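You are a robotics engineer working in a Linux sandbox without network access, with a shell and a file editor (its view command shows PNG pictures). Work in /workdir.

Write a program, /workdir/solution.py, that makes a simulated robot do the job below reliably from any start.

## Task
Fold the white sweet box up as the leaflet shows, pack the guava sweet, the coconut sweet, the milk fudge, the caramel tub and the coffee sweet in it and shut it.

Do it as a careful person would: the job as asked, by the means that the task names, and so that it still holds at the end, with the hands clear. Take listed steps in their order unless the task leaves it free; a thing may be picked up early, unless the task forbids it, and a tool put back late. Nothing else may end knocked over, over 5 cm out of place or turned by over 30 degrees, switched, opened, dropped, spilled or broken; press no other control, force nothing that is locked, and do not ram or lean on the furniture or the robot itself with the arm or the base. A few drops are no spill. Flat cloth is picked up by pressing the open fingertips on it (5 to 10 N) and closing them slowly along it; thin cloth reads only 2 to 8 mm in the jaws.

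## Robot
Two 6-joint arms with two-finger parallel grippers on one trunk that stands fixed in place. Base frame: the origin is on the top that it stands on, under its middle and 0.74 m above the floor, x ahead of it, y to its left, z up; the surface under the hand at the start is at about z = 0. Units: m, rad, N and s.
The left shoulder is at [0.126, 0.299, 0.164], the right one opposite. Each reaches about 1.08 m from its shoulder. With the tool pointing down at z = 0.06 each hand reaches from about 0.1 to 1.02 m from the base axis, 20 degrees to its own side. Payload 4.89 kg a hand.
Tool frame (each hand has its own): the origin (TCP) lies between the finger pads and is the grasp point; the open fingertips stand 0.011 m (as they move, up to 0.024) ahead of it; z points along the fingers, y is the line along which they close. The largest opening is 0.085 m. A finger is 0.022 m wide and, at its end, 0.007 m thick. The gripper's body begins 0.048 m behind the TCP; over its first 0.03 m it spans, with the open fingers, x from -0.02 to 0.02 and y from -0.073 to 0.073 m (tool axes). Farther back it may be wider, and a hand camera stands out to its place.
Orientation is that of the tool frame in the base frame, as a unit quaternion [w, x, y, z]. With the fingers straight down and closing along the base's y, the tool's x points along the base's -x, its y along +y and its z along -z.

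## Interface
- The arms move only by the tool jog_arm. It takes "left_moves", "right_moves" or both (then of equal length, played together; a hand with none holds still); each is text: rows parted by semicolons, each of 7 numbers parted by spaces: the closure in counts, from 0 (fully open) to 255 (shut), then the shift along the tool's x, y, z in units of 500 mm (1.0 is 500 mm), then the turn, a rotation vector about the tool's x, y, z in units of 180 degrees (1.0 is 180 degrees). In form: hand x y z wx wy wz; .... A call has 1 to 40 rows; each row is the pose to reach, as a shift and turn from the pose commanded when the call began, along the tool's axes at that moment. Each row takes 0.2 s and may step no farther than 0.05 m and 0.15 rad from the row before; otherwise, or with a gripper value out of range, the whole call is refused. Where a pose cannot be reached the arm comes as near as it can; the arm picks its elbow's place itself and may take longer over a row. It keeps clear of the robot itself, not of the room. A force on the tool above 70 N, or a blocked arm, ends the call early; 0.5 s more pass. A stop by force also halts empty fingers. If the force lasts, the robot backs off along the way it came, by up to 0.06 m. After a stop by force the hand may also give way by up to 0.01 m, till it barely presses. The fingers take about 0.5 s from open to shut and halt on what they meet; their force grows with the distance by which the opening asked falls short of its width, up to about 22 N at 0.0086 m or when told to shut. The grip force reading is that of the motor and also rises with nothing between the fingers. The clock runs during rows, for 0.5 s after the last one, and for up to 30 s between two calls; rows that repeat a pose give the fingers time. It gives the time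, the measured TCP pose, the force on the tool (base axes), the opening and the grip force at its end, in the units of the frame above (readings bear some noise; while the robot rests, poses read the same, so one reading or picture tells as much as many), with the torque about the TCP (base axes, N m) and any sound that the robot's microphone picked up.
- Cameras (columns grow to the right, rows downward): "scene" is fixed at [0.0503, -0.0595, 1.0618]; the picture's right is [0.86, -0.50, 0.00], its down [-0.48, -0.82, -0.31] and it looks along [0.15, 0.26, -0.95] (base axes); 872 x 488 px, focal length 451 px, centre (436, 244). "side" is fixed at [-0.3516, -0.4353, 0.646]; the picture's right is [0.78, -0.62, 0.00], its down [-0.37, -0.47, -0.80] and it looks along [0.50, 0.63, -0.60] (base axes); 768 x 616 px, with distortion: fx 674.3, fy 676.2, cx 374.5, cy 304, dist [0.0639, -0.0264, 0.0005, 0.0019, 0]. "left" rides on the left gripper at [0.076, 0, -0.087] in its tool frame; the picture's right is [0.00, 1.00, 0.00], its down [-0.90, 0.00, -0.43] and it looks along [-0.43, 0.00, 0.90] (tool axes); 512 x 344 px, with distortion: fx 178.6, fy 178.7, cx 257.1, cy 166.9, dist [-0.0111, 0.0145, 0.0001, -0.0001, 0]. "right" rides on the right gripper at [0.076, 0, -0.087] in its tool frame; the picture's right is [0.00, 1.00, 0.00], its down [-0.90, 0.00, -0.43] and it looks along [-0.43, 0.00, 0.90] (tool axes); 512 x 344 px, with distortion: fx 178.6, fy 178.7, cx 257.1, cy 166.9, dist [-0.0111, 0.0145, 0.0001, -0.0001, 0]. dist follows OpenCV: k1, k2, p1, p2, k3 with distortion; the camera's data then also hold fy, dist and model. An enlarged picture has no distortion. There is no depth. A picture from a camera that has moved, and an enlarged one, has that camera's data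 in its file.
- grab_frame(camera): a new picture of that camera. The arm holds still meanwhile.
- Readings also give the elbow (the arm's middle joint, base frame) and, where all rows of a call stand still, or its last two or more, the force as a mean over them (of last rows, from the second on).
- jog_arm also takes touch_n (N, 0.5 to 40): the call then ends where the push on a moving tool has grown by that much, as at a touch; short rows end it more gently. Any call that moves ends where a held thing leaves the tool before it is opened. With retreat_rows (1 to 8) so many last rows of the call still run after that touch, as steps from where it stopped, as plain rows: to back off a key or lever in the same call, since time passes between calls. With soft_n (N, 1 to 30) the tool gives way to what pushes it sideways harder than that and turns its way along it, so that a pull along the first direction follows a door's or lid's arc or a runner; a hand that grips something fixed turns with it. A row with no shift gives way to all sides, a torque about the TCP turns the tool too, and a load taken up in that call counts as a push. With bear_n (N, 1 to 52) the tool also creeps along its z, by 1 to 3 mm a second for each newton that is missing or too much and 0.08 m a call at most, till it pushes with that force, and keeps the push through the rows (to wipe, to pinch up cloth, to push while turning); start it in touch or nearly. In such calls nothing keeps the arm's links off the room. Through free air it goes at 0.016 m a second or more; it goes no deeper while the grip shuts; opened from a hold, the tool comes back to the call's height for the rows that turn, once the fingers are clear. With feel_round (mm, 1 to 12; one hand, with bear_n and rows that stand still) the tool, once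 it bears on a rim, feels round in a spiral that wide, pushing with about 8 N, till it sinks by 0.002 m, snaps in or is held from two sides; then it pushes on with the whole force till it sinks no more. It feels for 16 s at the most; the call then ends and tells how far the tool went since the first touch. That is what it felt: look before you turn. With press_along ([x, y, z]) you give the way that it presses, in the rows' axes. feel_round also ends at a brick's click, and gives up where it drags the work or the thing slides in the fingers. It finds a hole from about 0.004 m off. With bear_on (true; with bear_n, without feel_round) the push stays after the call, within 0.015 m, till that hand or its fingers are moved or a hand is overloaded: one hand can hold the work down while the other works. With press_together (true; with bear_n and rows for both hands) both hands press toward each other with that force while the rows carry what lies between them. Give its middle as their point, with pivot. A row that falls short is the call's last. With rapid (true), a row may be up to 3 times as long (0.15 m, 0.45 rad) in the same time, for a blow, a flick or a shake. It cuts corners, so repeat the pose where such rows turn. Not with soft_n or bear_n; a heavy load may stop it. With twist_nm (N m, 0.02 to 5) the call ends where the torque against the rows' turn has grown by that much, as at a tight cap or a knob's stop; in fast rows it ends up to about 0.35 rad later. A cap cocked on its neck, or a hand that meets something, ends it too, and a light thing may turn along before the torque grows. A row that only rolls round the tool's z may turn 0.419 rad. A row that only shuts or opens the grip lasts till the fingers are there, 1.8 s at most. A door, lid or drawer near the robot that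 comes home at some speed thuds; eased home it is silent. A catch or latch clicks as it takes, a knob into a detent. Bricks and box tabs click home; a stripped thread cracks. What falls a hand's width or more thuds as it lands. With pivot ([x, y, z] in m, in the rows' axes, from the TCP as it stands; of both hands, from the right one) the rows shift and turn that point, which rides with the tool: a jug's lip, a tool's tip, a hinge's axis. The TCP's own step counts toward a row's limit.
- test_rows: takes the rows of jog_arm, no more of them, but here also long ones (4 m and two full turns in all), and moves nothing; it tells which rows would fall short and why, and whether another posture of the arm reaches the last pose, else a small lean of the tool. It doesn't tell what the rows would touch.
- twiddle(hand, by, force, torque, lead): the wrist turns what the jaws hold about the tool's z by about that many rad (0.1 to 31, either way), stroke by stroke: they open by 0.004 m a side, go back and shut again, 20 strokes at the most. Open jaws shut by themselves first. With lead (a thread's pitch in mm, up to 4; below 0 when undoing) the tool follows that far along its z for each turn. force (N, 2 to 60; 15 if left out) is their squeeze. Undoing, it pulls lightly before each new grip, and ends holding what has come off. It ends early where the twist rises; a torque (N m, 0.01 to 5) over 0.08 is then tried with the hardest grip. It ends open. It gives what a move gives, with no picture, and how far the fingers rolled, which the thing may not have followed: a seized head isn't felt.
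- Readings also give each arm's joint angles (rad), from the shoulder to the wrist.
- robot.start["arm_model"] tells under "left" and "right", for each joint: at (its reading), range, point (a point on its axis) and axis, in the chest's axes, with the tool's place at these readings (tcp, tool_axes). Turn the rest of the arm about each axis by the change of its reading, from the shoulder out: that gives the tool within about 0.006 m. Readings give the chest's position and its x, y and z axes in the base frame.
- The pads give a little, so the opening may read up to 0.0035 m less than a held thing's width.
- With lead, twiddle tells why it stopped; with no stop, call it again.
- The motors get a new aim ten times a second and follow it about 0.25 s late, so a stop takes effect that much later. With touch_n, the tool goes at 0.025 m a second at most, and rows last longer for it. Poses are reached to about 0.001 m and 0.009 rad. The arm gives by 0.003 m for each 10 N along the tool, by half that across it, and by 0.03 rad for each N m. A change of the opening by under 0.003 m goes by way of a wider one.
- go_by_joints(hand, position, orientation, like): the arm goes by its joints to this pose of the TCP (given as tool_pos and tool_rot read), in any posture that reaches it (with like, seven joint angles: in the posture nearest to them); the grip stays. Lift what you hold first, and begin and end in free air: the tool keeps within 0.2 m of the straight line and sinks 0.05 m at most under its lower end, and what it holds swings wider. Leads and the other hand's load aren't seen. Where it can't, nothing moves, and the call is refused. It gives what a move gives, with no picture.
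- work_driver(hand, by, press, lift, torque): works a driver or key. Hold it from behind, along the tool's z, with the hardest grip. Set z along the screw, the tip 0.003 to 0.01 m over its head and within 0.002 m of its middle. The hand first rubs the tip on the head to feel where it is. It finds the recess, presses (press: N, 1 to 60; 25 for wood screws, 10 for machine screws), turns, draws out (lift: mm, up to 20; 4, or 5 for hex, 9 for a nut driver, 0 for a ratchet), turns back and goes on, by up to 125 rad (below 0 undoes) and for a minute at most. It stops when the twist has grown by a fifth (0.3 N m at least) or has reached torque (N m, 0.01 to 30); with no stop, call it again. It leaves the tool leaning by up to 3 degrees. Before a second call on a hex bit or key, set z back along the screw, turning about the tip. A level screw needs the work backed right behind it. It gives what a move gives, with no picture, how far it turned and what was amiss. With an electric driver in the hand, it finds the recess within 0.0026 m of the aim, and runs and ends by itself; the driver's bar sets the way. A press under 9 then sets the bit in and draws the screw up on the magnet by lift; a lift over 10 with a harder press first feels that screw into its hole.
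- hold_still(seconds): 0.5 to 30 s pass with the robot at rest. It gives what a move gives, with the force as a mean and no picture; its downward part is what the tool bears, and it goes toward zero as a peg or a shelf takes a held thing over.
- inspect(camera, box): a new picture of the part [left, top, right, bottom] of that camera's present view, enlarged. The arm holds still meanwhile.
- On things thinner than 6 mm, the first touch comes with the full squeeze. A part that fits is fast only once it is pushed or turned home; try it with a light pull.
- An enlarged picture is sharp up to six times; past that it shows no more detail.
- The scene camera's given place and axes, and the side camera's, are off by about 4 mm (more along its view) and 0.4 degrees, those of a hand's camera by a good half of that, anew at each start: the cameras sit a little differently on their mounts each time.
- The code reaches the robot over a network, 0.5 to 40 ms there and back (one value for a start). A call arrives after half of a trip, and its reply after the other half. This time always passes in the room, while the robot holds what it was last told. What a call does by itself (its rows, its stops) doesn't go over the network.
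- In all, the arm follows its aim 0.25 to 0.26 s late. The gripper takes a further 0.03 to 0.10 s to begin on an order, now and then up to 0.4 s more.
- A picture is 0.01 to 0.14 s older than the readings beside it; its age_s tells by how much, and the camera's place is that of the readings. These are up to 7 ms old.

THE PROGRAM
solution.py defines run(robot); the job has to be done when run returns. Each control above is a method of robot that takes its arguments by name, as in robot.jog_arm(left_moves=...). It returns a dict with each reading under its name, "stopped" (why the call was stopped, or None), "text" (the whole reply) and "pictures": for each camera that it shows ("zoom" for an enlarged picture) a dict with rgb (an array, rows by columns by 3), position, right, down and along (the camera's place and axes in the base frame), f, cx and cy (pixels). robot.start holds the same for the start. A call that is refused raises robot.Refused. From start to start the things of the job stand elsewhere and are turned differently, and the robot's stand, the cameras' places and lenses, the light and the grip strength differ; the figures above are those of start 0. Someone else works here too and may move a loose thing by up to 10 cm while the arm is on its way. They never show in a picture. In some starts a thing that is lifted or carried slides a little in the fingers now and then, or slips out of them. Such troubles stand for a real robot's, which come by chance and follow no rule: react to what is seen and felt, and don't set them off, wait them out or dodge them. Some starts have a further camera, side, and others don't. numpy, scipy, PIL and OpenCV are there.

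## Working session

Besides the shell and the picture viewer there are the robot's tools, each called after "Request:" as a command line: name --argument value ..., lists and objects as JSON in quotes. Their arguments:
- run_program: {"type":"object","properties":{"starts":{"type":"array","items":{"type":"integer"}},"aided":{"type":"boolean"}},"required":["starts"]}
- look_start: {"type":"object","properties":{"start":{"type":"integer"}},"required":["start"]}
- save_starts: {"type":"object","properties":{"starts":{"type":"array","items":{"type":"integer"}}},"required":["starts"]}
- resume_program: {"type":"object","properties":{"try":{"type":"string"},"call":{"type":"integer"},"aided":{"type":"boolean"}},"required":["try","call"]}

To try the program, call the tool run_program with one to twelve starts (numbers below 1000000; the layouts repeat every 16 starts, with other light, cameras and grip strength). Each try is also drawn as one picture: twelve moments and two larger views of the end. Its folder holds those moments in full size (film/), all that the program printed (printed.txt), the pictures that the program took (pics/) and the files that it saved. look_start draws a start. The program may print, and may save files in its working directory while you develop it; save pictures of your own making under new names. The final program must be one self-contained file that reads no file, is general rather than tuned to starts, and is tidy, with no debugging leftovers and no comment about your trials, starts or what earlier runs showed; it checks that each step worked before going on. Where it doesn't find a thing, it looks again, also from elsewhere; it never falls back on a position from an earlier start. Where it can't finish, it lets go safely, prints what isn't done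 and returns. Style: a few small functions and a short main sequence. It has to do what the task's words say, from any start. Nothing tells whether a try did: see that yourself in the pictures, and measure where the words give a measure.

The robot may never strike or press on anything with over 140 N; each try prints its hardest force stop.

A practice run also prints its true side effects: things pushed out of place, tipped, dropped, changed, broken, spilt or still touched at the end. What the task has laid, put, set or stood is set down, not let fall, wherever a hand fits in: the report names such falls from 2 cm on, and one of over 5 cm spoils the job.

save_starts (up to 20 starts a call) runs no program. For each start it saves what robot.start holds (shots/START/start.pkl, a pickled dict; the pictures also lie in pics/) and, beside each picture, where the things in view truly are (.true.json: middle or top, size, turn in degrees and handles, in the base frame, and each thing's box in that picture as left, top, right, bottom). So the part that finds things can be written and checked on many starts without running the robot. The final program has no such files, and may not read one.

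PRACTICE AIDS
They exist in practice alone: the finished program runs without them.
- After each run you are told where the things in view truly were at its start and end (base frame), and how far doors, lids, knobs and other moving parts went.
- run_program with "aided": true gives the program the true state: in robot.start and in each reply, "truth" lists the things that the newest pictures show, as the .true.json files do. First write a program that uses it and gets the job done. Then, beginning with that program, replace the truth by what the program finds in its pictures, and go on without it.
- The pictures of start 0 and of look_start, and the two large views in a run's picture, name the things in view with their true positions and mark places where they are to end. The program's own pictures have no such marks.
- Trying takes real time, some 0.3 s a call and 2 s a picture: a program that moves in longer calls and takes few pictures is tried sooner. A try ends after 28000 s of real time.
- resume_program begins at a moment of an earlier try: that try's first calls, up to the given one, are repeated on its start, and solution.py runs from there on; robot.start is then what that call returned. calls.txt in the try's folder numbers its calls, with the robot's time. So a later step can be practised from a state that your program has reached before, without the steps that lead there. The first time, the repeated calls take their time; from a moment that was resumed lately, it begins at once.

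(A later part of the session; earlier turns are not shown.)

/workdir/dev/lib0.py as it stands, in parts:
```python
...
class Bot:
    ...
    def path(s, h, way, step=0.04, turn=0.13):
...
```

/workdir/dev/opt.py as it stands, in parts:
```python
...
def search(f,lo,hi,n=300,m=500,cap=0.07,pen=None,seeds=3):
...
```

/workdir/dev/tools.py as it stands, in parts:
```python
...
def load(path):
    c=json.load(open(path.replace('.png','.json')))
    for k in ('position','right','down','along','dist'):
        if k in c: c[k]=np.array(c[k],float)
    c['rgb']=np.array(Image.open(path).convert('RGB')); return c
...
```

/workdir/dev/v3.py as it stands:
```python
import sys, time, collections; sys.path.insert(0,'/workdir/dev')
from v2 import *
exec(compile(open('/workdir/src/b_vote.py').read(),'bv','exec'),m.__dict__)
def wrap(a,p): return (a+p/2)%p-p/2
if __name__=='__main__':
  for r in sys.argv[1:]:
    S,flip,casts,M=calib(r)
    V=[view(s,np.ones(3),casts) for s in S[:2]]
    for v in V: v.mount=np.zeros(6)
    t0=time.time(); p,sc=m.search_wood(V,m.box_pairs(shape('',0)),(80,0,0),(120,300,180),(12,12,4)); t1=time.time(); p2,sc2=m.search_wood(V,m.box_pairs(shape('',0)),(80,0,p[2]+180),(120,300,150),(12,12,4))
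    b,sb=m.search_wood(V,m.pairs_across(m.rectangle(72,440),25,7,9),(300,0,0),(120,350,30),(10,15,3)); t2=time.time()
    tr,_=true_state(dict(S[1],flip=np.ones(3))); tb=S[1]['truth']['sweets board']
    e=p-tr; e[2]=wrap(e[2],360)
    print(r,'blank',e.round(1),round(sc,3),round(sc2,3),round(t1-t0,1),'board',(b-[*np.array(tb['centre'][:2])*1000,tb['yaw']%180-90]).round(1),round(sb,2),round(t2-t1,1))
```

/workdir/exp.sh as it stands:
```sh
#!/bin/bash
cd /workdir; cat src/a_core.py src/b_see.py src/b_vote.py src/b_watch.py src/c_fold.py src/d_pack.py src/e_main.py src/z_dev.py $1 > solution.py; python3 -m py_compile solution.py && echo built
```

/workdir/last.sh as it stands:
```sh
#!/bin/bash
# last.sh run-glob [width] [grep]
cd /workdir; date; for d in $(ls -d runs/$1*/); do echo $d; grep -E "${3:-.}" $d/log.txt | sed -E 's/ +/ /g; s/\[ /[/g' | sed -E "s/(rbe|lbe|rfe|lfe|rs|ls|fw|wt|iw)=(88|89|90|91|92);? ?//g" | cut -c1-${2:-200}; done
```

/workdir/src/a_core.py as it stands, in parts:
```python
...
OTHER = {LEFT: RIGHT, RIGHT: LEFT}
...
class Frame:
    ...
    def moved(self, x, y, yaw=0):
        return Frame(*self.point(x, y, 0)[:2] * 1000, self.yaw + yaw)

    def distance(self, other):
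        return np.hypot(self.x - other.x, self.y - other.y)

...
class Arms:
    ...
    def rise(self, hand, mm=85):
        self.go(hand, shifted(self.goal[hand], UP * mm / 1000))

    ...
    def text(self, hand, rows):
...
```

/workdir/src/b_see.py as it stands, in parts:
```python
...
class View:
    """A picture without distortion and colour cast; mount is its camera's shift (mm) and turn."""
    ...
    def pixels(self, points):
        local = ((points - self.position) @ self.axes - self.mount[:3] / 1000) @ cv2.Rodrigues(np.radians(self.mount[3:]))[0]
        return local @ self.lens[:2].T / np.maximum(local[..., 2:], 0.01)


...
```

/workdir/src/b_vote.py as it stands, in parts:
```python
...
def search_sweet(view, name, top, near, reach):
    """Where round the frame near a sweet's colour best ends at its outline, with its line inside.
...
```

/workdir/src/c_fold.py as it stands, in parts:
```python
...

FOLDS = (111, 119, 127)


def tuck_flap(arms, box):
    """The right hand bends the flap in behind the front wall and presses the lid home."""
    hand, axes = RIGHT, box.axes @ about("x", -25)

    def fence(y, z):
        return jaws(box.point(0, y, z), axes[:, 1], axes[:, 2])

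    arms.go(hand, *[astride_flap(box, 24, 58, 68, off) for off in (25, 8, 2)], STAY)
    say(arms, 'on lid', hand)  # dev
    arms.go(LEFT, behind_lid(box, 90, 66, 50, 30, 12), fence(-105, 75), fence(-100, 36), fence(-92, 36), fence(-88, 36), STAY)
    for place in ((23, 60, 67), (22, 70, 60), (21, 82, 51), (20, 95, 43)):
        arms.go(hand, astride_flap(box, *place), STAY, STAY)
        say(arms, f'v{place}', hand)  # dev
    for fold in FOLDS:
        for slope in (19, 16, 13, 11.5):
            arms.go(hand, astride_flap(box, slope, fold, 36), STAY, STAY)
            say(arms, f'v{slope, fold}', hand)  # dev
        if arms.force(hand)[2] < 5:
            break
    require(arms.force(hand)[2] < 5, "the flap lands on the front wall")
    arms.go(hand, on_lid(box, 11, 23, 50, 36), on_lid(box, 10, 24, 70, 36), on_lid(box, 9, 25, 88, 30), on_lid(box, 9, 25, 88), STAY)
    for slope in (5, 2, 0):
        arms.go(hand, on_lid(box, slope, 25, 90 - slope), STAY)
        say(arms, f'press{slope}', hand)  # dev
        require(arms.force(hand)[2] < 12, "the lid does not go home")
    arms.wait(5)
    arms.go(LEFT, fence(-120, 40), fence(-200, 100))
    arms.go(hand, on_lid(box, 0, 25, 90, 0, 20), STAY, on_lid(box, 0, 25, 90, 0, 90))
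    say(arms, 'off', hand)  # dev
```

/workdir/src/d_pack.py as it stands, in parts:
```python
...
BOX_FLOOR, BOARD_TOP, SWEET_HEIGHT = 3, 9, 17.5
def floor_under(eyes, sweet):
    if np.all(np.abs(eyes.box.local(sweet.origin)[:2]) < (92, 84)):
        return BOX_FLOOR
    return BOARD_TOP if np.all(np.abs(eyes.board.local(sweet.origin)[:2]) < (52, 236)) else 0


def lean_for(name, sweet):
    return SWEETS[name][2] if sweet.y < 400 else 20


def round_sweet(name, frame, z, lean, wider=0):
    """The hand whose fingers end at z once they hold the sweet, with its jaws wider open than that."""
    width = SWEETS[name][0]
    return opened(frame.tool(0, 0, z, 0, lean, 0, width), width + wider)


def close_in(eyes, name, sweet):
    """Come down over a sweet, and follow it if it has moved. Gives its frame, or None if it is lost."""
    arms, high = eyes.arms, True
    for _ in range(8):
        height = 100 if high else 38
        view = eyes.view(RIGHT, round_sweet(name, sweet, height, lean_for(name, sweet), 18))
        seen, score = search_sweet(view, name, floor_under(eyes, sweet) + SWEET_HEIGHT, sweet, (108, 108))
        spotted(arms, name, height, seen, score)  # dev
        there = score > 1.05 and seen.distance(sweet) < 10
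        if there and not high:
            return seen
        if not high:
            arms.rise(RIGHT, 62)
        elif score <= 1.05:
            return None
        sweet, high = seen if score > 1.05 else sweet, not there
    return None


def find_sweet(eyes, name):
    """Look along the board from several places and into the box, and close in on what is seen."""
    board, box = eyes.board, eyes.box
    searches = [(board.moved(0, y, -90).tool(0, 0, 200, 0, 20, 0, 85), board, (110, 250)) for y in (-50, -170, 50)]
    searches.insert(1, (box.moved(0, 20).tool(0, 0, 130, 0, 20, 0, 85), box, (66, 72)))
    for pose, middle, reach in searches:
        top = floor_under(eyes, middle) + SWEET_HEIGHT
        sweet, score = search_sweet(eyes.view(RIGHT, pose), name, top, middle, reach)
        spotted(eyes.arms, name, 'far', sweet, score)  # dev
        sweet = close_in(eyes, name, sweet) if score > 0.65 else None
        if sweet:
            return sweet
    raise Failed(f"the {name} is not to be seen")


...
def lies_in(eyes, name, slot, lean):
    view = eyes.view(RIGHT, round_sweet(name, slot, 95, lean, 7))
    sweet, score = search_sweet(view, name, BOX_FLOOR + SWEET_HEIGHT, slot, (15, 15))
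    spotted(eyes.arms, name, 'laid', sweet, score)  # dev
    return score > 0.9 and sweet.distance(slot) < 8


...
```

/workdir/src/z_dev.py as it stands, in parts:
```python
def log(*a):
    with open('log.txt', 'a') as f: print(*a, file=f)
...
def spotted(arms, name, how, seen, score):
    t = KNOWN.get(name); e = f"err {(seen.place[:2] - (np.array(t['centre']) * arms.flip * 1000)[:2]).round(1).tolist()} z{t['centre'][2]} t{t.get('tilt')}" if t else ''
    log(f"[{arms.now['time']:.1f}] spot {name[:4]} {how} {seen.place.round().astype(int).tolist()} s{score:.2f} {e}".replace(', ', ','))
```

Request:
resume_program --try "057_start16" --call 324 --aided true

```text
start 16: the program ran to its end; ended at 729 s after 36 calls; force stops 0; side effects: none; picture: runs/060_start16/film.png
truly, at the start (base frame, m): white sweet box middle [0.09, 0.171, 0.002], turned 170.0 degrees; guava sweet middle [0.292, -0.143, 0.018], turned 91.0 degrees; white sweet box inside top [0.09, 0.169, 0.003], turned 170.0 degrees; coconut sweet middle [0.297, -0.053, 0.018], turned 87.0 degrees; milk fudge middle [0.301, 0.037, 0.018], turned 81.0 degrees; caramel tub middle [0.306, 0.127, 0.018], turned 87.0 degrees; coffee sweet middle [0.311, 0.217, 0.018], turned 90.0 degrees; sweet box leaflet middle [0.523, 0.116, 0.133], turned -101.0 degrees; yellow face cloth middle [0.356, 0.613, 0.02], its own corners [[0.258, 0.627, 0.003], [0.335, 0.555, 0.003], [0.529, 0.632, 0.003], [0.325, 0.723, 0.005]], 34% lying open; sweets board middle [0.301, 0.037, 0.005], turned 87.0 degrees; white sweet box left back ear middle [0.186, 0.045, 0.002], turned to 0.0 degrees (shut 90.0, open 0.0)
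truly, at the end (base frame, m): white sweet box middle [0.089, 0.195, 0.002], turned 91.0 degrees; guava sweet middle [0.12, 0.223, 0.012], turned 87.0 degrees; white sweet box inside top [0.088, 0.195, 0.003], turned 91.0 degrees; coconut sweet middle [0.057, 0.245, 0.012], turned 88.0 degrees; milk fudge middle [0.058, 0.192, 0.012], turned 92.0 degrees; caramel tub middle [0.057, 0.141, 0.012], turned 88.0 degrees; coffee sweet middle [0.116, 0.165, 0.012], turned 91.0 degrees; white sweet box wall top middle [0.17, 0.196, 0.051], turned to 87.4 degrees (shut 90.0, open 0.0); white sweet box lid flap middle [0.162, 0.196, 0.031], turned to 87.2 degrees (shut 90.0, open 0.0); white sweet box front wall middle [0.174, 0.196, 0.026], turned to 89.4 degrees (shut 90.0, open 0.0); white sweet box inner wall middle [0.167, 0.196, 0.027], turned to 91.8 degrees (shut 90.0, open 0.0); white sweet box back wall middle [0.004, 0.194, 0.026], turned to 87.5 degrees (shut 90.0, open 0.0); white sweet box lid middle [0.082, 0.195, 0.051], turned to 92.4 degrees (shut 90.0, open 0.0); white sweet box left back ear middle [0.009, 0.13, 0.026], turned to 89.4 degrees (shut 90.0, open 0.0); white sweet box right back ear middle [0.008, 0.258, 0.026], turned to 89.4 degrees (shut 90.0, open 0.0); white sweet box right lid wing middle [0.085, 0.278, 0.032], turned to 101.6 degrees (shut 90.0, open 0.0)
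truly, parts that move: white sweet box left back ear turns from 90 (shut) to 0 (open) degrees: 0 at the start, 0 to 91.9 on the way, 89.4 at the end; white sweet box wall top turns from 90 (shut) to 0 (open) degrees: 87.8 at the start, 87.4 to 87.8 on the way, 87.4 at the end; white sweet box left side turns from 90 (shut) to 0 (open) degrees: 90.3 at the start, 90.3 to 90.3 on the way, 90.3 at the end; white sweet box inner wall turns from 90 (shut) to 0 (open) degrees: 91.3 at the start, 91.3 to 91.8 on the way, 91.8 at the end; white sweet box front wall turns from 90 (shut) to 0 (open) degrees: 89.4 at the start, 89.4 to 89.4 on the way, 89.4 at the end; white sweet box right side turns from 90 (shut) to 0 (open) degrees: 90.2 at the start, 90.2 to 90.2 on the way, 90.2 at the end; white sweet box back wall turns from 90 (shut) to 0 (open) degrees: 33.6 at the start, 33.6 to 90.6 on the way, 87.5 at the end; white sweet box right back ear turns from 90 (shut) to 0 (open) degrees: 91.9 at the start, 89.4 to 91.9 on the way, 89.4 at the end
The box is folded, packed and shut.
```

```bash
cd /workdir && ./last.sh 060 170 | sed -E 's/ (fw|lbe|rbe|lfe|rfe|ls|rs|llw|rlw)=[0-9]+;?//g' | tail -15
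```

```text
[585.0] v(19,120) r: p=[150,196,106] F=[4.3,-0.4,1.5] w=29.0 || BOX [85,194,2] -90 t0; bw=86; l=75; lf=109; wt=87
[586.2] v(16,120) r: p=[152,196,98] F=[4.0,0.1,1.1] w=29.0 || BOX [86,194,2] -90 t0; bw=86; l=78; lf=110; wt=87
[587.3] v(13,120) r: p=[155,196,90] F=[2.8,-0.5,0.4] w=29.0 || BOX [86,194,2] -90 t0; bw=86; l=81; lf=110; wt=87
[588.5] v(11.5,120) r: p=[156,196,86] F=[3.1,0.3,0.8] w=29.0 || BOX [86,194,2] -89 t0; bw=86; l=82; lf=109; wt=87
[591.9] press5 r: p=[132,195,87] F=[-0.5,-0.5,0.8] w=0.1 || BOX [89,195,2] -89 t0; bw=87; l=88; lf=90; wt=87
[592.9] press2 r: p=[133,196,81] F=[-0.4,0.7,0.0] w=0.1 || BOX [89,195,2] -89 t0; bw=87; l=90; lf=89; wt=87
[593.8] press0 r: p=[133,195,77] F=[-0.5,1.0,1.0] w=0.1 || BOX [89,195,2] -89 t0; bw=87; l=92; lf=87; wt=87
[602.0] off r: p=[132,194,166] F=[-0.2,0.4,0.0] w=0.1 || BOX [89,195,2] -89 t0; bw=88; l=92; lf=87; wt=87
[605.5] end r: p=[132,194,165] F=[-0.3,0.3,-0.2] w=0.1 || BOX [89,195,2] -89 t0; bw=88; l=92; lf=87; wt=87
[606.8] see shut_lid/is_shut [90,195,-89] d0.2 q1.00 n363 err [1.2,0.3,-0.1]
shut [85.8 94. 88. ] [0.01 0.13 0.02 0. 0.01]
0 BOX [89, 195, 2] -89 t0; bw=88; l=92; lf=87; wt=87
1 BOX [89, 195, 2] -89 t0; bw=88; l=92; lf=87; wt=87
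2 BOX [89, 195, 2] -89 t0; bw=88; l=92; lf=87; wt=87
3 BOX [89, 195, 2] -89 t0; bw=88; l=92; lf=87; wt=87
```

```bash
cd /workdir && python3 - <<'EOF'
p='src/c_fold.py'; s=open(p).read()
s=s.replace("FOLDS = (111, 119, 127)\n\n\n","").replace("for fold in FOLDS:","for fold in (111, 119, 127):")
open(p,'w').write(s)
EOF
./exp.sh; cat > dev/stats.py <<'EOF'
import sys, glob, re, collections, numpy as np
runs = sorted(sum([glob.glob(f'/workdir/runs/{a}*/log.txt') for a in sys.argv[1:] if a != '-v'], []))
V = '-v' in sys.argv
allv = collections.defaultdict(list)
for f in runs:
    name = f.split('/')[-2]; L = open(f).read().split('\n'); d = collections.defaultdict(list); notes = []
    for l in L:
        if m := re.search(r'see (\S*) (\[.*?\]|None) d([\d.]+) q([\d.]+) n(\d+) ?(?:err (\[.*\]))?', l):
            if m[2] == 'None': notes.append('NOFIT ' + m[1] + f' d{m[3]} q{m[4]}'); continue
            d['q'].append(float(m[4])); d['d'].append(float(m[3])); allv['q ' + m[1]].append(float(m[4])); allv['d ' + m[1]].append(float(m[3]))
            if m[6]: e = eval(m[6]); d['e'].append(np.hypot(*e[:2])); d['y'].append(abs(e[2])); allv['e ' + m[1]].append(np.hypot(*e[:2]))
        elif m := re.search(r'spot (\S+) (\S+) \[.*?\] s(-?[\d.]+) ?(?:err (\[.*?\]))?', l):
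            e = np.hypot(*eval(m[4])) if m[4] else 0
            if e < 15: d['s' + m[2]].append(float(m[3])); allv[f's {m[1]} {m[2]}'].append(float(m[3]))
            else: notes.append(f'miss {m[1]} {m[2]} s{m[3]}')
        elif re.search('RETRY|FAILED|searching|no edge', l): notes.append(l.strip()[:70])
        elif m := re.search(r'^\[[\d.]+\] (.*?) [lr]: .*F=(\[.*?\]) w=([\d.]+)', l):
            F = np.linalg.norm(eval(m[2])); d['F'].append((F, m[1])); allv['F ' + m[1]].append(F); allv['w ' + m[1]].append(float(m[3]))
        elif m := re.search(r'survey .*\] ([\d.]+) .*\] ([\d.]+)', l): d['sv'].append(f'{m[1]}/{m[2]}')
    print(name, d['sv'], f"q{min(d['q'] or [0]):.2f} d{max(d['d'] or [0]):.1f} e{max(d['e'] or [0]):.1f}/{max(d['y'] or [0]):.1f}", ' '.join(f"{k[1:]}:{min(d[k]):.2f}" for k in ('sfar', 's100', 's38', 'sheld', 'slaid') if d[k]), 'F%.0f %s' % max(d['F'] or [(0, '')]), '|', '; '.join(notes))
if V:
    for k, v in sorted(allv.items()):
        if k[0] == 'w' and not re.search('pinch|squeeze|carried', k): continue
        print(f'{k}: {min(v):.2f} {np.median(v):.2f} {max(v):.2f} ({len(v)})', end=' | ')
EOF
python3 dev/stats.py 056 057 -v
```

```text
built
056_start13 ['0.131/0.56'] q0.82 d1.0 e2.1/0.9 far:0.78 100:1.51 38:1.62 held:1.35 laid:1.45 F38 pin | 
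056_start3 ['0.174/0.81'] q0.93 d1.3 e2.2/0.6 far:0.87 100:1.14 38:1.49 held:1.28 laid:1.12 F38 pin | 
056_start9 ['0.126/0.51'] q0.91 d1.1 e3.5/0.9 far:0.81 100:1.02 38:1.52 held:0.64 laid:1.20 F33 pin | miss milk far s0.44
057_start16 ['0.169/0.75'] q0.89 d1.5 e1.9/0.6 far:0.47 100:1.22 38:1.51 held:1.26 laid:1.17 F56 press5 | miss coff far s0.36; miss coff far s0.11; FAILED stopped in row 2 (right hand): the force on the tool passed its
057_start17 ['0.17/0.8'] q0.94 d1.0 e2.5/0.7 far:1.01 100:1.66 38:1.66 held:1.19 laid:1.69 F38 pin | 
057_start18 ['0.115/0.55'] q0.88 d1.1 e2.1/0.8 far:0.91 100:1.66 38:1.64 held:1.43 laid:1.68 F37 pin | 
057_start20 ['0.148/0.7'] q0.94 d1.2 e2.5/0.7 far:0.97 100:1.66 38:1.64 held:1.35 laid:1.65 F35 pin | 
057_start21 ['0.133/0.51'] q0.91 d1.5 e2.3/0.7 far:1.12 100:1.65 38:1.65 held:1.41 laid:1.70 F39 pin | 
057_start22 ['0.113/0.68'] q0.92 d1.3 e2.3/1.0 far:0.87 100:1.28 38:1.57 held:1.43 laid:1.21 F38 pin | 
057_start23 ['0.129/0.55'] q0.93 d1.5 e3.4/0.7 far:0.81 100:1.39 38:1.63 held:1.36 laid:1.31 F40 pin | 
057_start28 ['0.155/0.68'] q0.94 d1.0 e3.3/0.6 far:1.13 100:1.65 38:1.64 held:1.43 laid:1.72 F36 pin | 
F at13: 3.64 4.21 4.84 (11) | F at22: 3.95 4.83 6.00 (11) | F at32: 3.81 5.52 6.85 (11) | F at43.4: 2.75 3.41 3.66 (11) | F at56: 2.61 3.37 4.12 (11) | F at6: 2.62 3.15 6.30 (11) | F at68.7: 2.49 3.43 4.61 (11) | F bent: 1.45 3.30 4.46 (11) | F beside: 0.10 0.83 1.81 (67) | F carried: 0.17 0.85 7.53 (45) | F creased: 0.24 0.99 1.68 (22) | F down 6.5: 0.30 1.97 5.18 (55) | F ear: 0.37 0.75 1.61 (44) | F end: 0.24 0.66 6.76 (12) | F fence: 0.32 0.75 1.16 (11) | F first: 0.30 1.15 13.08 (24) | F free: 0.37 0.78 1.94 (44) | F leant: 0.22 0.87 1.63 (44) | F lid up: 2.58 5.62 9.84 (11) | F off: 0.70 1.15 1.56 (10) | F on lid: 0.14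 0.93 1.27 (11) | F open: 0.41 0.68 1.47 (11) | F opened: 0.24 0.70 1.40 (44) | F over: 20.22 26.65 34.76 (22) | F pin: 7.01 26.67 39.61 (69) | F pinch caramel tub: 0.10 0.88 2.73 (11) | F pinch coconut sweet: 0.51 0.71 1.58 (11) | F pinch coffee sweet: 0.24 0.73 1.42 (11) | F pinch front wall: 0.30 0.91 3.87 (22) | F pinch guava sweet: 0.62 0.92 1.81 (11) | F pinch lid flap: 0.78 2.63 5.56 (22) | F pinch lid wing: 0.49 1.78 3.19 (22) | F pinch milk fudge: 0.22 0.88 2.74 (11) | F pinch side wall: 0.46 0.85 3.29 (23) | F pinched: 0.28 2.47 7.79 (66) | F press0: 0.81 1.17 1.53 (10) | F press2: 0.62 0.87 1.82 (10) | F press5: 0.24 0.86 55.94 (11) | F rim43: 19.93 22.76 25.30 (12) | F rim46: 15.89 17.15 18.56 (12) | F rim49: 8.72 9.97 12.23 (12) | F rim52: 1.82 3.19 4.79 (12) | F rolled: 0.57 3.84 7.22 (33) | F s(90,37): 0.97 1.92 3.01 (11) | F s(90,47): 0.84 1.61 3.05 (11) | F s(90,66): 0.87 1.37 2.01 (11) | F second: 0.71 17.48 22.15 (24) | F set: 0.14 0.61 1.49 (22) | F squeeze: 4.02 8.73 17.92 (14) | F swept: 0.33 1.22 6.56 (67) | F up: 2.24 2.82 4.56 (11) | F up16: 7.49 8.73 9.48 (11) | F up30: 3.99 5.24 6.04 (11) | F up48: 2.13 3.15 3.93 (11) | F up66: 2.02 2.78 3.36 (11) | F v(11.5,101,37): 2.19 3.42 15.71 (11) | F v(13,103,36): 2.64 3.41 8.00 (11) | F v(16,103,36): 2.22 3.31 4.31 (11) | F v(19,103,36): 2.48 3.62 4.69 (11) | F v(20,93,43): 2.10 3.06 3.81 (11) | F v(21,82,51): 1.39 1.69 2.29 (11) | F v(22,70,60): 0.82 1.20 2.30 (11) | F v(23,60,67): 0.63 1.02 1.49 (11) | d calibrate: 0.20 0.20 0.20 (11) | d fold_ears: 0.30 0.50 0.60 (33) | d fold_ears/carry: 0.30 0.40 0.50 (11) | d fold_ears/hold: 0.10 0.30 0.60 (22) | d fold_front_wall: 0.10 0.20 0.20 (11) | d fold_lid: 0.20 0.90 1.10 (44) | d fold_lid/carry: 0.20 0.20 0.20 (11) | d fold_lid/hold: 0.70 0.70 1.00 (11)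 | d fold_side_walls: 0.20 0.30 0.50 (21) | d fold_side_walls/bring_blank: 0.20 0.30 0.50 (13) | d fold_side_walls/bring_blank/hold: 0.20 0.20 0.30 (11) | d fold_side_walls/carry: 0.30 0.30 0.40 (11) | d fold_side_walls/hold: 0.30 0.40 0.60 (12) | d fold_side_walls/turn_blank: 0.20 0.30 0.40 (2) | d pack_sweets: 0.20 0.20 0.30 (11) | d pack_sweets/carry: 0.90 1.20 1.50 (11) | d pack_sweets/pack: 0.20 0.20 0.20 (55) | d shut_lid: 0.20 0.20 0.20 (14) | d shut_lid/is_shut: 0.20 0.20 0.20 (7) | e calibrate: 0.50 0.71 1.92 (11) | e fold_ears: 0.10 0.86 2.34 (33) | e fold_ears/carry: 0.10 1.06 1.89 (11) | e fold_ears/hold: 0.20 1.16 2.50 (22) | e fold_front_wall: 0.57 1.14 1.60 (11) | e fold_lid: 0.22 1.14 3.47 (44) | e fold_lid/carry: 0.32 1.08 2.19 (11) | e fold_lid/hold: 1.33 1.94 3.42 (11) | e fold_side_walls: 0.10 0.91 2.38 (21) | e fold_side_walls/bring_blank: 0.73 1.43 3.13 (13) | e fold_side_walls/bring_blank/hold: 0.45 1.28 2.67 (11) | e fold_side_walls/carry: 0.30 1.33 2.55 (11) | e fold_side_walls/hold: 0.28 1.40 3.30 (12) | e fold_side_walls/turn_blank: 0.76 1.48 2.20 (2) | e pack_sweets: 0.54 1.08 1.58 (11) | e pack_sweets/carry: 0.50 0.92 2.11 (11) | e pack_sweets/pack: 0.10 1.06 1.94 (55) | e shut_lid: 0.14 1.12 1.90 (14) | e shut_lid/is_shut: 0.58 1.04 2.12 (7) | q calibrate: 0.96 1.00 1.00 (11) | q fold_ears: 0.82 0.99 1.00 (33) | q fold_ears/carry: 0.97 0.99 1.00 (11) | q fold_ears/hold: 0.91 0.99 1.00 (22) | q fold_front_wall: 0.97 1.00 1.00 (11) | q fold_lid: 0.90 0.99 1.00 (44) | q fold_lid/carry: 0.89 0.99 1.00 (11) | q fold_lid/hold: 0.98 0.99 1.00 (11) | q fold_side_walls: 0.95 0.98 1.00 (21) | q fold_side_walls/bring_blank: 0.88 0.99 1.00 (13) | q fold_side_walls/bring_blank/hold: 0.99 0.99 1.00 (11) | q fold_side_walls/carry: 0.92 0.99 1.00 (11) | q fold_side_walls/hold: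 0.93 1.00 1.00 (12) | q fold_side_walls/turn_blank: 0.94 0.96 0.98 (2) | q pack_sweets: 0.93 0.99 1.00 (11) | q pack_sweets/carry: 0.96 0.97 0.98 (11) | q pack_sweets/pack: 0.93 1.00 1.00 (55) | q shut_lid: 0.94 1.00 1.00 (14) | q shut_lid/is_shut: 0.99 1.00 1.00 (7) | s cara 100: 1.56 1.70 1.73 (11) | s cara 38: 1.52 1.71 1.73 (11) | s cara far: 1.16 1.52 1.73 (11) | s cara held: 1.46 1.65 1.69 (11) | s cara laid: 1.40 1.69 1.72 (11) | s coco 100: 1.37 1.75 1.88 (11) | s coco 38: 1.72 1.80 1.82 (11) | s coco far: 0.83 0.97 1.56 (11) | s coco held: 0.64 1.43 1.53 (11) | s coco laid: 1.30 1.69 1.84 (11) | s coff 100: 1.52 1.69 1.77 (11) | s coff 38: 1.65 1.73 1.76 (11) | s coff far: 0.47 1.25 1.49 (12) | s coff held: 1.14 1.41 1.57 (11) | s coff laid: 1.55 1.70 1.76 (11) | s guav 100: 1.67 1.77 1.89 (12) | s guav 38: 1.56 1.85 1.88 (12) | s guav far: 0.81 0.97 1.35 (11) | s guav held: 1.28 1.43 1.69 (11) | s guav laid: 1.25 1.70 1.88 (11) | s milk 100: 1.02 1.39 1.66 (13) | s milk 38: 1.49 1.63 1.66 (11) | s milk far: 0.89 0.99 1.30 (13) | s milk held: 1.51 1.76 1.89 (11) | s milk laid: 1.12 1.45 1.90 (11) | w carried: 2.50 3.40 9.90 (45) | w pinch caramel tub: 47.20 47.70 47.80 (11) | w pinch coconut sweet: 47.20 47.50 47.80 (11) | w pinch coffee sweet: 33.80 34.10 34.20 (11) | w pinch front wall: 9.40 9.60 9.90 (22) | w pinch guava sweet: 35.80 36.00 36.30 (11) | w pinch lid flap: 2.50 2.95 3.50 (22) | w pinch lid wing: 2.60 2.80 3.50 (22) | w pinch milk fudge: 43.80 44.00 44.40 (11) | w pinch side wall: 2.50 2.80 3.40 (23) | w pinched: 5.90 8.30 9.10 (66) | w squeeze: 9.10 9.20 18.70 (14) | 
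```

```bash
cd /workdir && for d in runs/056* runs/057*; do echo -n "$d: "; grep -E "spot .* (far|100|38) " $d/log.txt | python3 -c "
import sys,re
last={}
out=[]
for l in sys.stdin:
    m=re.search(r'spot (\S+) (\S+) (\[.*?\]) s(\S+) err (\[.*?\])',l)
    p=eval(m[3]); e=eval(m[5]); t=(p[0]-e[0],p[1]-e[1])
    if m[1] in last and abs(t[0]-last[m[1]][0])+abs(t[1]-last[m[1]][1])>4: out.append(f'{m[1]} moved {t[0]-last[m[1]][0]:.0f},{t[1]-last[m[1]][1]:.0f} at {m[2]}')
    last[m[1]]=t
print(out)"; done; grep spot runs/057_start16/log.txt | grep -E "coff|cara"; grep spot runs/056_start9/log.txt | grep -E "milk|coco"; ls runs/056_start9/pics | tail -32 | grep png | tr '\n' ' '
```

```text
runs/056_start13: []
runs/056_start3: []
runs/056_start9: []
runs/057_start16: []
runs/057_start17: []
runs/057_start18: []
runs/057_start20: []
runs/057_start21: []
runs/057_start22: []
runs/057_start23: ['guav moved 0,-30 at 38']
runs/057_start28: []
[500.9] spot cara far [306,129,-90] s1.43 err [0.3,1.7] z0.018 t0
[502.8] spot cara 100 [307,128,-90] s1.66 err [1.0,1.3] z0.018 t0
[504.0] spot cara 38 [307,128,-90] s1.72 err [1.3,1.3] z0.018 t0
[512.6] spot cara held [54,144,-90] s1.67 err [0.9,2.3] z0.079 t0
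[521.7] spot cara laid [54,143,-90] s1.65 err [0.6,1.0] z0.012 t0
[525.8] spot coff far [311,218,-92] s0.47 err [-0.3,1.3] z0.018 t0
[528.5] spot coff far [125,225,-93] s0.36 err [-186.1,7.7] z0.018 t0
[531.4] spot coff far [389,21,-102] s0.11 err [77.7,-196.0] z0.018 t0
[533.6] spot coff far [311,219,-90] s1.26 err [0.3,2.0] z0.018 t0
[535.5] spot coff 100 [311,219,-90] s1.52 err [0.3,2.0] z0.018 t0
[536.8] spot coff 38 [312,219,-90] s1.68 err [1.0,2.0] z0.018 t0
[544.8] spot coff held [111,165,-88] s1.37 err [0.7,1.9] z0.079 t0
[554.1] spot coff laid [112,166,-88] s1.56 err [1.1,2.2] z0.012 t0
[487.8] spot coco far [277,46,-90] s0.83 err [-1.0,0.0] z0.018 t0
[489.4] spot coco 100 [278,47,-90] s1.37 err [-0.3,1.3] z0.018 t0
[490.6] spot coco 38 [278,47,-90] s1.72 err [-0.3,1.0] z0.018 t0
[499.4] spot coco held [51,261,-90] s0.64 err [-1.1,14.3] z0.08 t0
[508.9] spot coco laid [52,247,-90] s1.30 err [-0.1,1.3] z0.012 t0
[512.4] spot milk far [273,142,-82] s0.99 err [-1.7,6.3] z0.018 t0
[514.0] spot milk 100 [275,136,-80] s1.02 err [-0.3,0.3] z0.018 t0
[515.9] spot milk far [33,259,-90] s0.44 err [-242.2,123.5] z0.018 t0
[518.3] spot milk far [274,142,-82] s0.98 err [-1.0,5.7] z0.018 t0
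[520.5] spot milk 100 [275,136,-82] s1.05 err [-0.3,-0.3] z0.018 t0
[521.9] spot milk far [274,138,-82] s0.89 err [-1.0,1.7] z0.018 t0
[523.5] spot milk 100 [275,136,-82] s1.12 err [-0.3,0.3] z0.018 t0
[524.7] spot milk 38 [274,137,-82] s1.55 err [-1.0,1.0] z0.018 t0
[532.5] spot milk held [52,198,-90] s1.72 err [-0.2,1.7] z0.078 t0
[541.6] spot milk laid [52,192,-90] s1.20 err [-0.5,0.7] z0.012 t0
333_left.png 342_left.png 344_left.png 346_left.png 348_left.png 350_left.png 357_left.png 367_left.png 369_left.png 371_left.png 373_left.png 375_left.png 382_left.png 392_left.png 394_left.png 421_left.png 
```

```bash
cd /workdir && grep grab runs/056_start9/calls.txt | tail -22 | tr '\n' ';'; grep grab runs/056_start3/calls.txt | tail -20 | tr '\n' ';'; ls runs/056_start9/pics | tail -50 | grep png | tr '\n' ' '; ls dev
```

```text
273 515.9 s grab_frame;275 518.3 s grab_frame;277 520.5 s grab_frame;279 522.0 s grab_frame;281 523.5 s grab_frame;283 524.8 s grab_frame;290 532.5 s grab_frame;299 541.6 s grab_frame;301 543.2 s grab_frame;303 544.9 s grab_frame;305 546.8 s grab_frame;307 548.1 s grab_frame;314 556.6 s grab_frame;323 565.7 s grab_frame;325 567.5 s grab_frame;327 569.2 s grab_frame;329 571.7 s grab_frame;331 573.0 s grab_frame;338 581.7 s grab_frame;347 591.0 s grab_frame;349 592.6 s grab_frame;375 643.2 s grab_frame;249 468.9 s grab_frame;251 470.9 s grab_frame;253 472.5 s grab_frame;255 473.7 s grab_frame;262 482.4 s grab_frame;271 491.4 s grab_frame;273 492.9 s grab_frame;275 494.8 s grab_frame;277 496.3 s grab_frame;279 497.5 s grab_frame;286 505.7 s grab_frame;295 514.6 s grab_frame;297 516.4 s grab_frame;299 518.3 s grab_frame;301 520.4 s grab_frame;303 521.7 s grab_frame;310 530.5 s grab_frame;319 539.6 s grab_frame;321 541.2 s grab_frame;347 591.8 s grab_frame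;309_left.png 311_left.png 313_left.png 315_left.png 317_left.png 319_left.png 321_left.png 323_left.png 325_left.png 333_left.png 342_left.png 344_left.png 346_left.png 348_left.png 350_left.png 357_left.png 367_left.png 369_left.png 371_left.png 373_left.png 375_left.png 382_left.png 392_left.png 394_left.png 421_left.png data.py
e1.py
e10.py
e11.py
e12.py
e13.py
e14.py
e15.py
e16.py
e17.py
e18.py
e19.py
e2.py
e20.py
e21.py
e22.py
e23.py
e24.py
e25.py
e3.py
e4.py
e5.py
e6.py
e7.py
e8.py
e9.py
k1.py
k10.py
k11.py
k2.py
k3.py
k4.py
k5.py
k6.py
k7.py
k8.py
k9.py
kin.py
lib0.py
mock.py
o1.py
o2.py
o20.py
o21.py
o22.py
o23.py
o24.py
o2h.py
o3.py
o4.py
o5.py
o6.py
o7.py
o8.py
o9.py
opt.py
p1.py
p2.py
replay.py
side.py
stats.py
stops.py
tools.py
v1.py
v2.py
v3.py
v4.py
v5.py
x1.py
```

```bash
cd /workdir && cat dev/data.py; cat dev/v4.py | head -60; ls runs/056_start9/pics | head -5; cat runs/056_start9/pics/309_left.json | head -c 900
```

```text
import sys, json, glob
sys.path.insert(0,'/workdir/dev')
from tools import *
def shots(run):
    d=glob.glob(f'/workdir/runs/{run}')[0]
    S=[json.loads(l) for l in open(d+'/states.txt')]
    F=[f for f in sorted(glob.glob(d+'/pics/*.png')) if not f.split('/')[-1].startswith('000_')]
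    out=[]; last=None; known={}
    for s in S:
        if 'left_tool_pos' in s: last=s
        for t in s.get('truth') or []: known[t['name']]=t
        if 'tag' in s: out.append(dict(tag=s['tag'],cam=s['cam'],flip=np.array(s['flip']),state=last,truth=dict(known),seen={t['name'] for t in s.get('truth') or []}))
    assert len(out)==len(F),(len(out),len(F))
    for o,f in zip(out,F): o['file']=f
    return out
def sheet(L,out,cols=4,w=400):
    from PIL import ImageDraw
    ims=[]
    for name,im in L:
        im=Image.fromarray(im) if isinstance(im,np.ndarray) else Image.open(im).convert('RGB')
        im=im.resize((w,int(im.size[1]*w/im.size[0])),Image.LANCZOS); ImageDraw.Draw(im).text((3,3),name,fill=(255,255,0)); ims.append(im)
    H=max(i.size[1] for i in ims); M=Image.new('RGB',(w*cols,H*((len(ims)+cols-1)//cols)))
    for k,i in enumerate(ims): M.paste(i,((k%cols)*w,(k//cols)*H))
    M.save(out)
import sys; sys.path.insert(0,'/workdir/dev')
from v3 import *
R=collections.defaultdict(list); BAD=[]
for r in sys.argv[1:]:
    S,flip,casts,M=calib(r)
    for s in S:
        tag=s['tag']; kind='survey' if tag=='survey' and (s['cam']=='left')==(flip[1]>0) else 'ABOVE' if tag in('open','packed coffee sweet','packed coconut sweet','shut') else tag.split()[-1] if tag.split()[-1].isdigit() else 'held' if tag.startswith('above') else None
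        if not kind: continue
        v=view(s,flip,casts); v.mount=M[v.hand]
        for n in NS:
            if kind not in ('survey','ABOVE') and n not in tag: continue
            t=s['truth'][n]; c=np.array(t['centre'])*flip*1000; floor=c[2]-8.7; t0=time.time()
            if kind in('survey','ABOVE'): p,sc=m.search_sweet(v,n,floor+17.5,(200,200,0),(210,330))
            elif kind=='held':
                if floor<30: continue
                p,sc=m.search_sweet(v,n,floor+17.5,(c[0]+4,c[1]-3,0),(20,20))
            else: p,sc=m.search_sweet(v,n,floor+17.5,(c[0]+4,c[1]-3,0),(110,110))
            e=p-[c[0],c[1],t['yaw']*flip[1]]; e[2]=0 if n[:3] in('coc','car') else wrap(e[2],90 if n[0]=='m' else 180)
            ok=np.hypot(*e[:2])<10
            if (not ok and sc>0.75) or (ok and sc<0.7): BAD.append((f'{r[9:]} {tag[:9]} {n[:4]} {sc:.2f} {ok} {p[:2].round()}',crop(v,v.mount,p/1000,0,(floor+17)/1000,60,0.6)))
            k=kind if kind!='ABOVE' else tag[:13]
            R[k,n].append((ok,sc,*e,time.time()-t0))
for (k,n),a in sorted(R.items()):
    a=np.array(a); g=a[a[:,0]>0]; b=a[a[:,0]==0]
    print(f'{k:14s}{n:14s} ok {len(g)}', *((f'min {g[:,1].min():.2f} med {np.median(g[:,1]):.2f} mean',g[:,2:5].mean(0).round(1),'max',np.abs(g[:,2:5]).max(0).round(1)) if len(g) else ()), f'| false {len(b)}', np.sort(b[:,1]).round(2)[-3:], f't {a[:,5].mean():.1f}')
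sheet(BAD[::max(1,len(BAD)//40)][:48],'/workdir/pics/a.png',8,200)
000_left.json
000_left.png
000_right.json
000_right.png
000_scene.json
{"position": [0.2272, -0.2752, 0.2565], "right": [-0.9396, 0.0005, 0.3424], "down": [0.1471, 0.9036, 0.4024], "along": [-0.3092, 0.4284, -0.849], "f": 178.6, "cx": 257.1, "cy": 166.9, "fy": 178.7, "dist": [-0.0111, 0.0145, 0.0001, -0.0001, 0], "model": "radial", "age_s": 0.023}
```

```bash
cd /workdir && cat > dev/s1.py <<'EOF'
import sys, json, glob, re, importlib.util, collections, pickle, os
import numpy as np, cv2
from PIL import Image, ImageDraw
sys.path.insert(0, '/workdir/dev')
src = ''.join(open(f'/workdir/src/{n}.py').read() for n in ('a_core', 'b_see', 'b_vote', 'b_watch', 'c_fold', 'd_pack', 'e_main'))
import types
m = types.ModuleType('m'); exec('\n'.join(l for l in src.split('\n') if not l.endswith('# dev')), m.__dict__)
def picture(f):
    p = json.load(open(f[:-4] + '.json')); p = {k: np.array(v) if isinstance(v, list) else v for k, v in p.items()}
    p['rgb'] = np.array(Image.open(f).convert('RGB')); return p
def shots(d):
    S = [json.loads(l) for l in open(d + '/states.txt')]
    F = [f for f in sorted(glob.glob(d + '/pics/*.png')) if not f.split('/')[-1].startswith('000_')]
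    eyes = [s['eyes'] for s in S if 'eyes' in s][-1]
    out = []; known = {}; last = None
    for s in S:
        if 'left_tool_pos' in s: last = s
        for t in s.get('truth') or []: known[t['name']] = t
        if 'tag' in s: out.append(dict(tag=s['tag'], cam=s['cam'], flip=np.array(s['flip']), truth=dict(known), seen={t['name'] for t in s.get('truth') or []}, angles=s['angles'], state=last, run=d.split('/')[-1]))
    assert len(out) == len(F)
    for o, f in zip(out, F):
        o['file'] = f; o['hand'] = o['cam'] if o['flip'][1] > 0 else m.OTHER[o['cam']]; o['cast'] = np.array(eyes['casts'][o['cam']]); o['mount'] = np.array(eyes['mounts'][o['hand']])
    spots = [re.search(r'spot (\S+) (\S+) (\[.*?\]) s(\S+)', l) for l in open(d + '/log.txt') if ' spot ' in l]
    P = [o for o in out if re.search('find_sweet|set_down|lies_in|close_in', o['tag'])]
    if len(P) == len(spots):
        for o, s in zip(P, spots): o.update(name=next(n for n in m.SWEETS if n.startswith(s[1])), how=s[2], place=eval(s[3]), score=float(s[4]))
    return out
def view(o): return m.View(picture(o['file']), o['flip'], o['cast'], o['hand'], o['mount'])
def runs(*pats): return sorted(sum([glob.glob(f'/workdir/runs/{p}*') for p in pats], []))
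def true(o, name=None):
    t = o['truth'][name or o['name']]; return np.array(t['centre']) * o['flip'] * 1000, t['yaw'] * o['flip'][1]
def ortho(o, v, c, z, half=40, n=160):
    p = picture(o['file']); rgb = cv2.undistort(p['rgb'], v.lens, np.array(p.get('dist', np.zeros(5))))
    g = np.linspace(-half, half, n); X, Y = np.meshgrid(c[0] + g, c[1] - g)
    px = v.pixels(np.stack([X, Y, 0 * X + z], -1) / 1000).astype(np.float32)
    return cv2.remap(rgb, px, None, cv2.INTER_CUBIC)
def sheet(L, out, cols=8, w=160):
    ims = []
    for name, im in L:
        im = Image.fromarray(im) if isinstance(im, np.ndarray) else Image.open(im).convert('RGB')
        im = im.resize((w, int(im.size[1] * w / im.size[0])), Image.LANCZOS); ImageDraw.Draw(im).text((3, 3), name, fill=(255, 0, 255)); ims.append(im)
    H = max(i.size[1] for i in ims); M = Image.new('RGB', (w * cols, H * ((len(ims) + cols - 1) // cols)))
    for k, i in enumerate(ims): M.paste(i, ((k % cols) * w, (k // cols) * H))
    M.save(out)
if __name__ == '__main__':
    O = [o for d in runs(*sys.argv[1:]) for o in shots(d) if 'name' in o]
    O = [o for o in O if np.hypot(*(true(o)[0][:2] - o['place'][:2])) < 20]
    W = sorted([o for o in O if o['how'] != 'far'], key=lambda o: o['score'])[:24] + sorted([o for o in O if o['how'] == 'far'], key=lambda o: o['score'])[:8]
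    sheet([(f"{o['run'][9:]} {o['name'][:4]} {o['how']} {o['score']}", ortho(o, view(o), true(o)[0], true(o)[0][2] + 8.7)) for o in W], '/workdir/pics/a.png')
EOF
python3 dev/s1.py 056 057
```

```text
(no output)
```

View /workdir/pics/a.png

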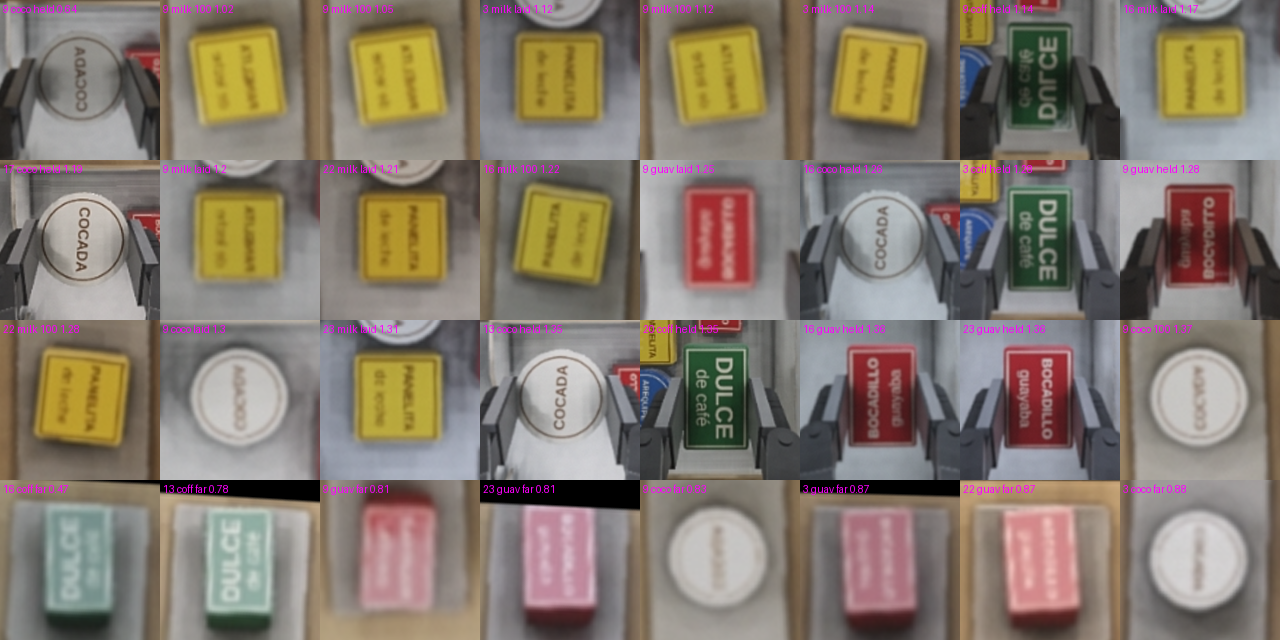

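```bash
cd /workdir && python3 - <<'EOF'
p='src/d_pack.py'; s=open(p).read()
old=s[s.index("def close_in("):s.index("def find_sweet(")]
new='''def close_in(eyes, name, sweet):
    """Come down over a sweet, and follow it if it has moved. Gives its frame, or None if it is lost."""
    arms, high = eyes.arms, True
    for _ in range(8):
        height, least = (100, 0.85) if high else (38, 1.05)
        view = eyes.view(RIGHT, round_sweet(name, sweet, height, lean_for(name, sweet), 18))
        seen, score = search_sweet(view, name, floor_under(eyes, sweet) + SWEET_HEIGHT, sweet, (108, 108))
        spotted(arms, name, height, seen, score)  # dev
        there = score > least and seen.distance(sweet) < 10
        if there and not high:
            return seen
        if not high:
            arms.rise(RIGHT, 62)
        elif score <= least:
            return None
        sweet, high = seen if score > least else sweet, not there
    return None


'''
s=s.replace(old,new).replace("board, (110, 250))","board, (126, 288))")
s=s.replace("round_sweet(name, slot, 95, lean, 7))","round_sweet(name, slot, 65, lean, 7))").replace("score > 0.9 and sweet.distance(slot) < 8","score > 0.85 and sweet.distance(slot) < 8")
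open(p,'w').write(s)
EOF
./exp.sh
```

```text
built
```

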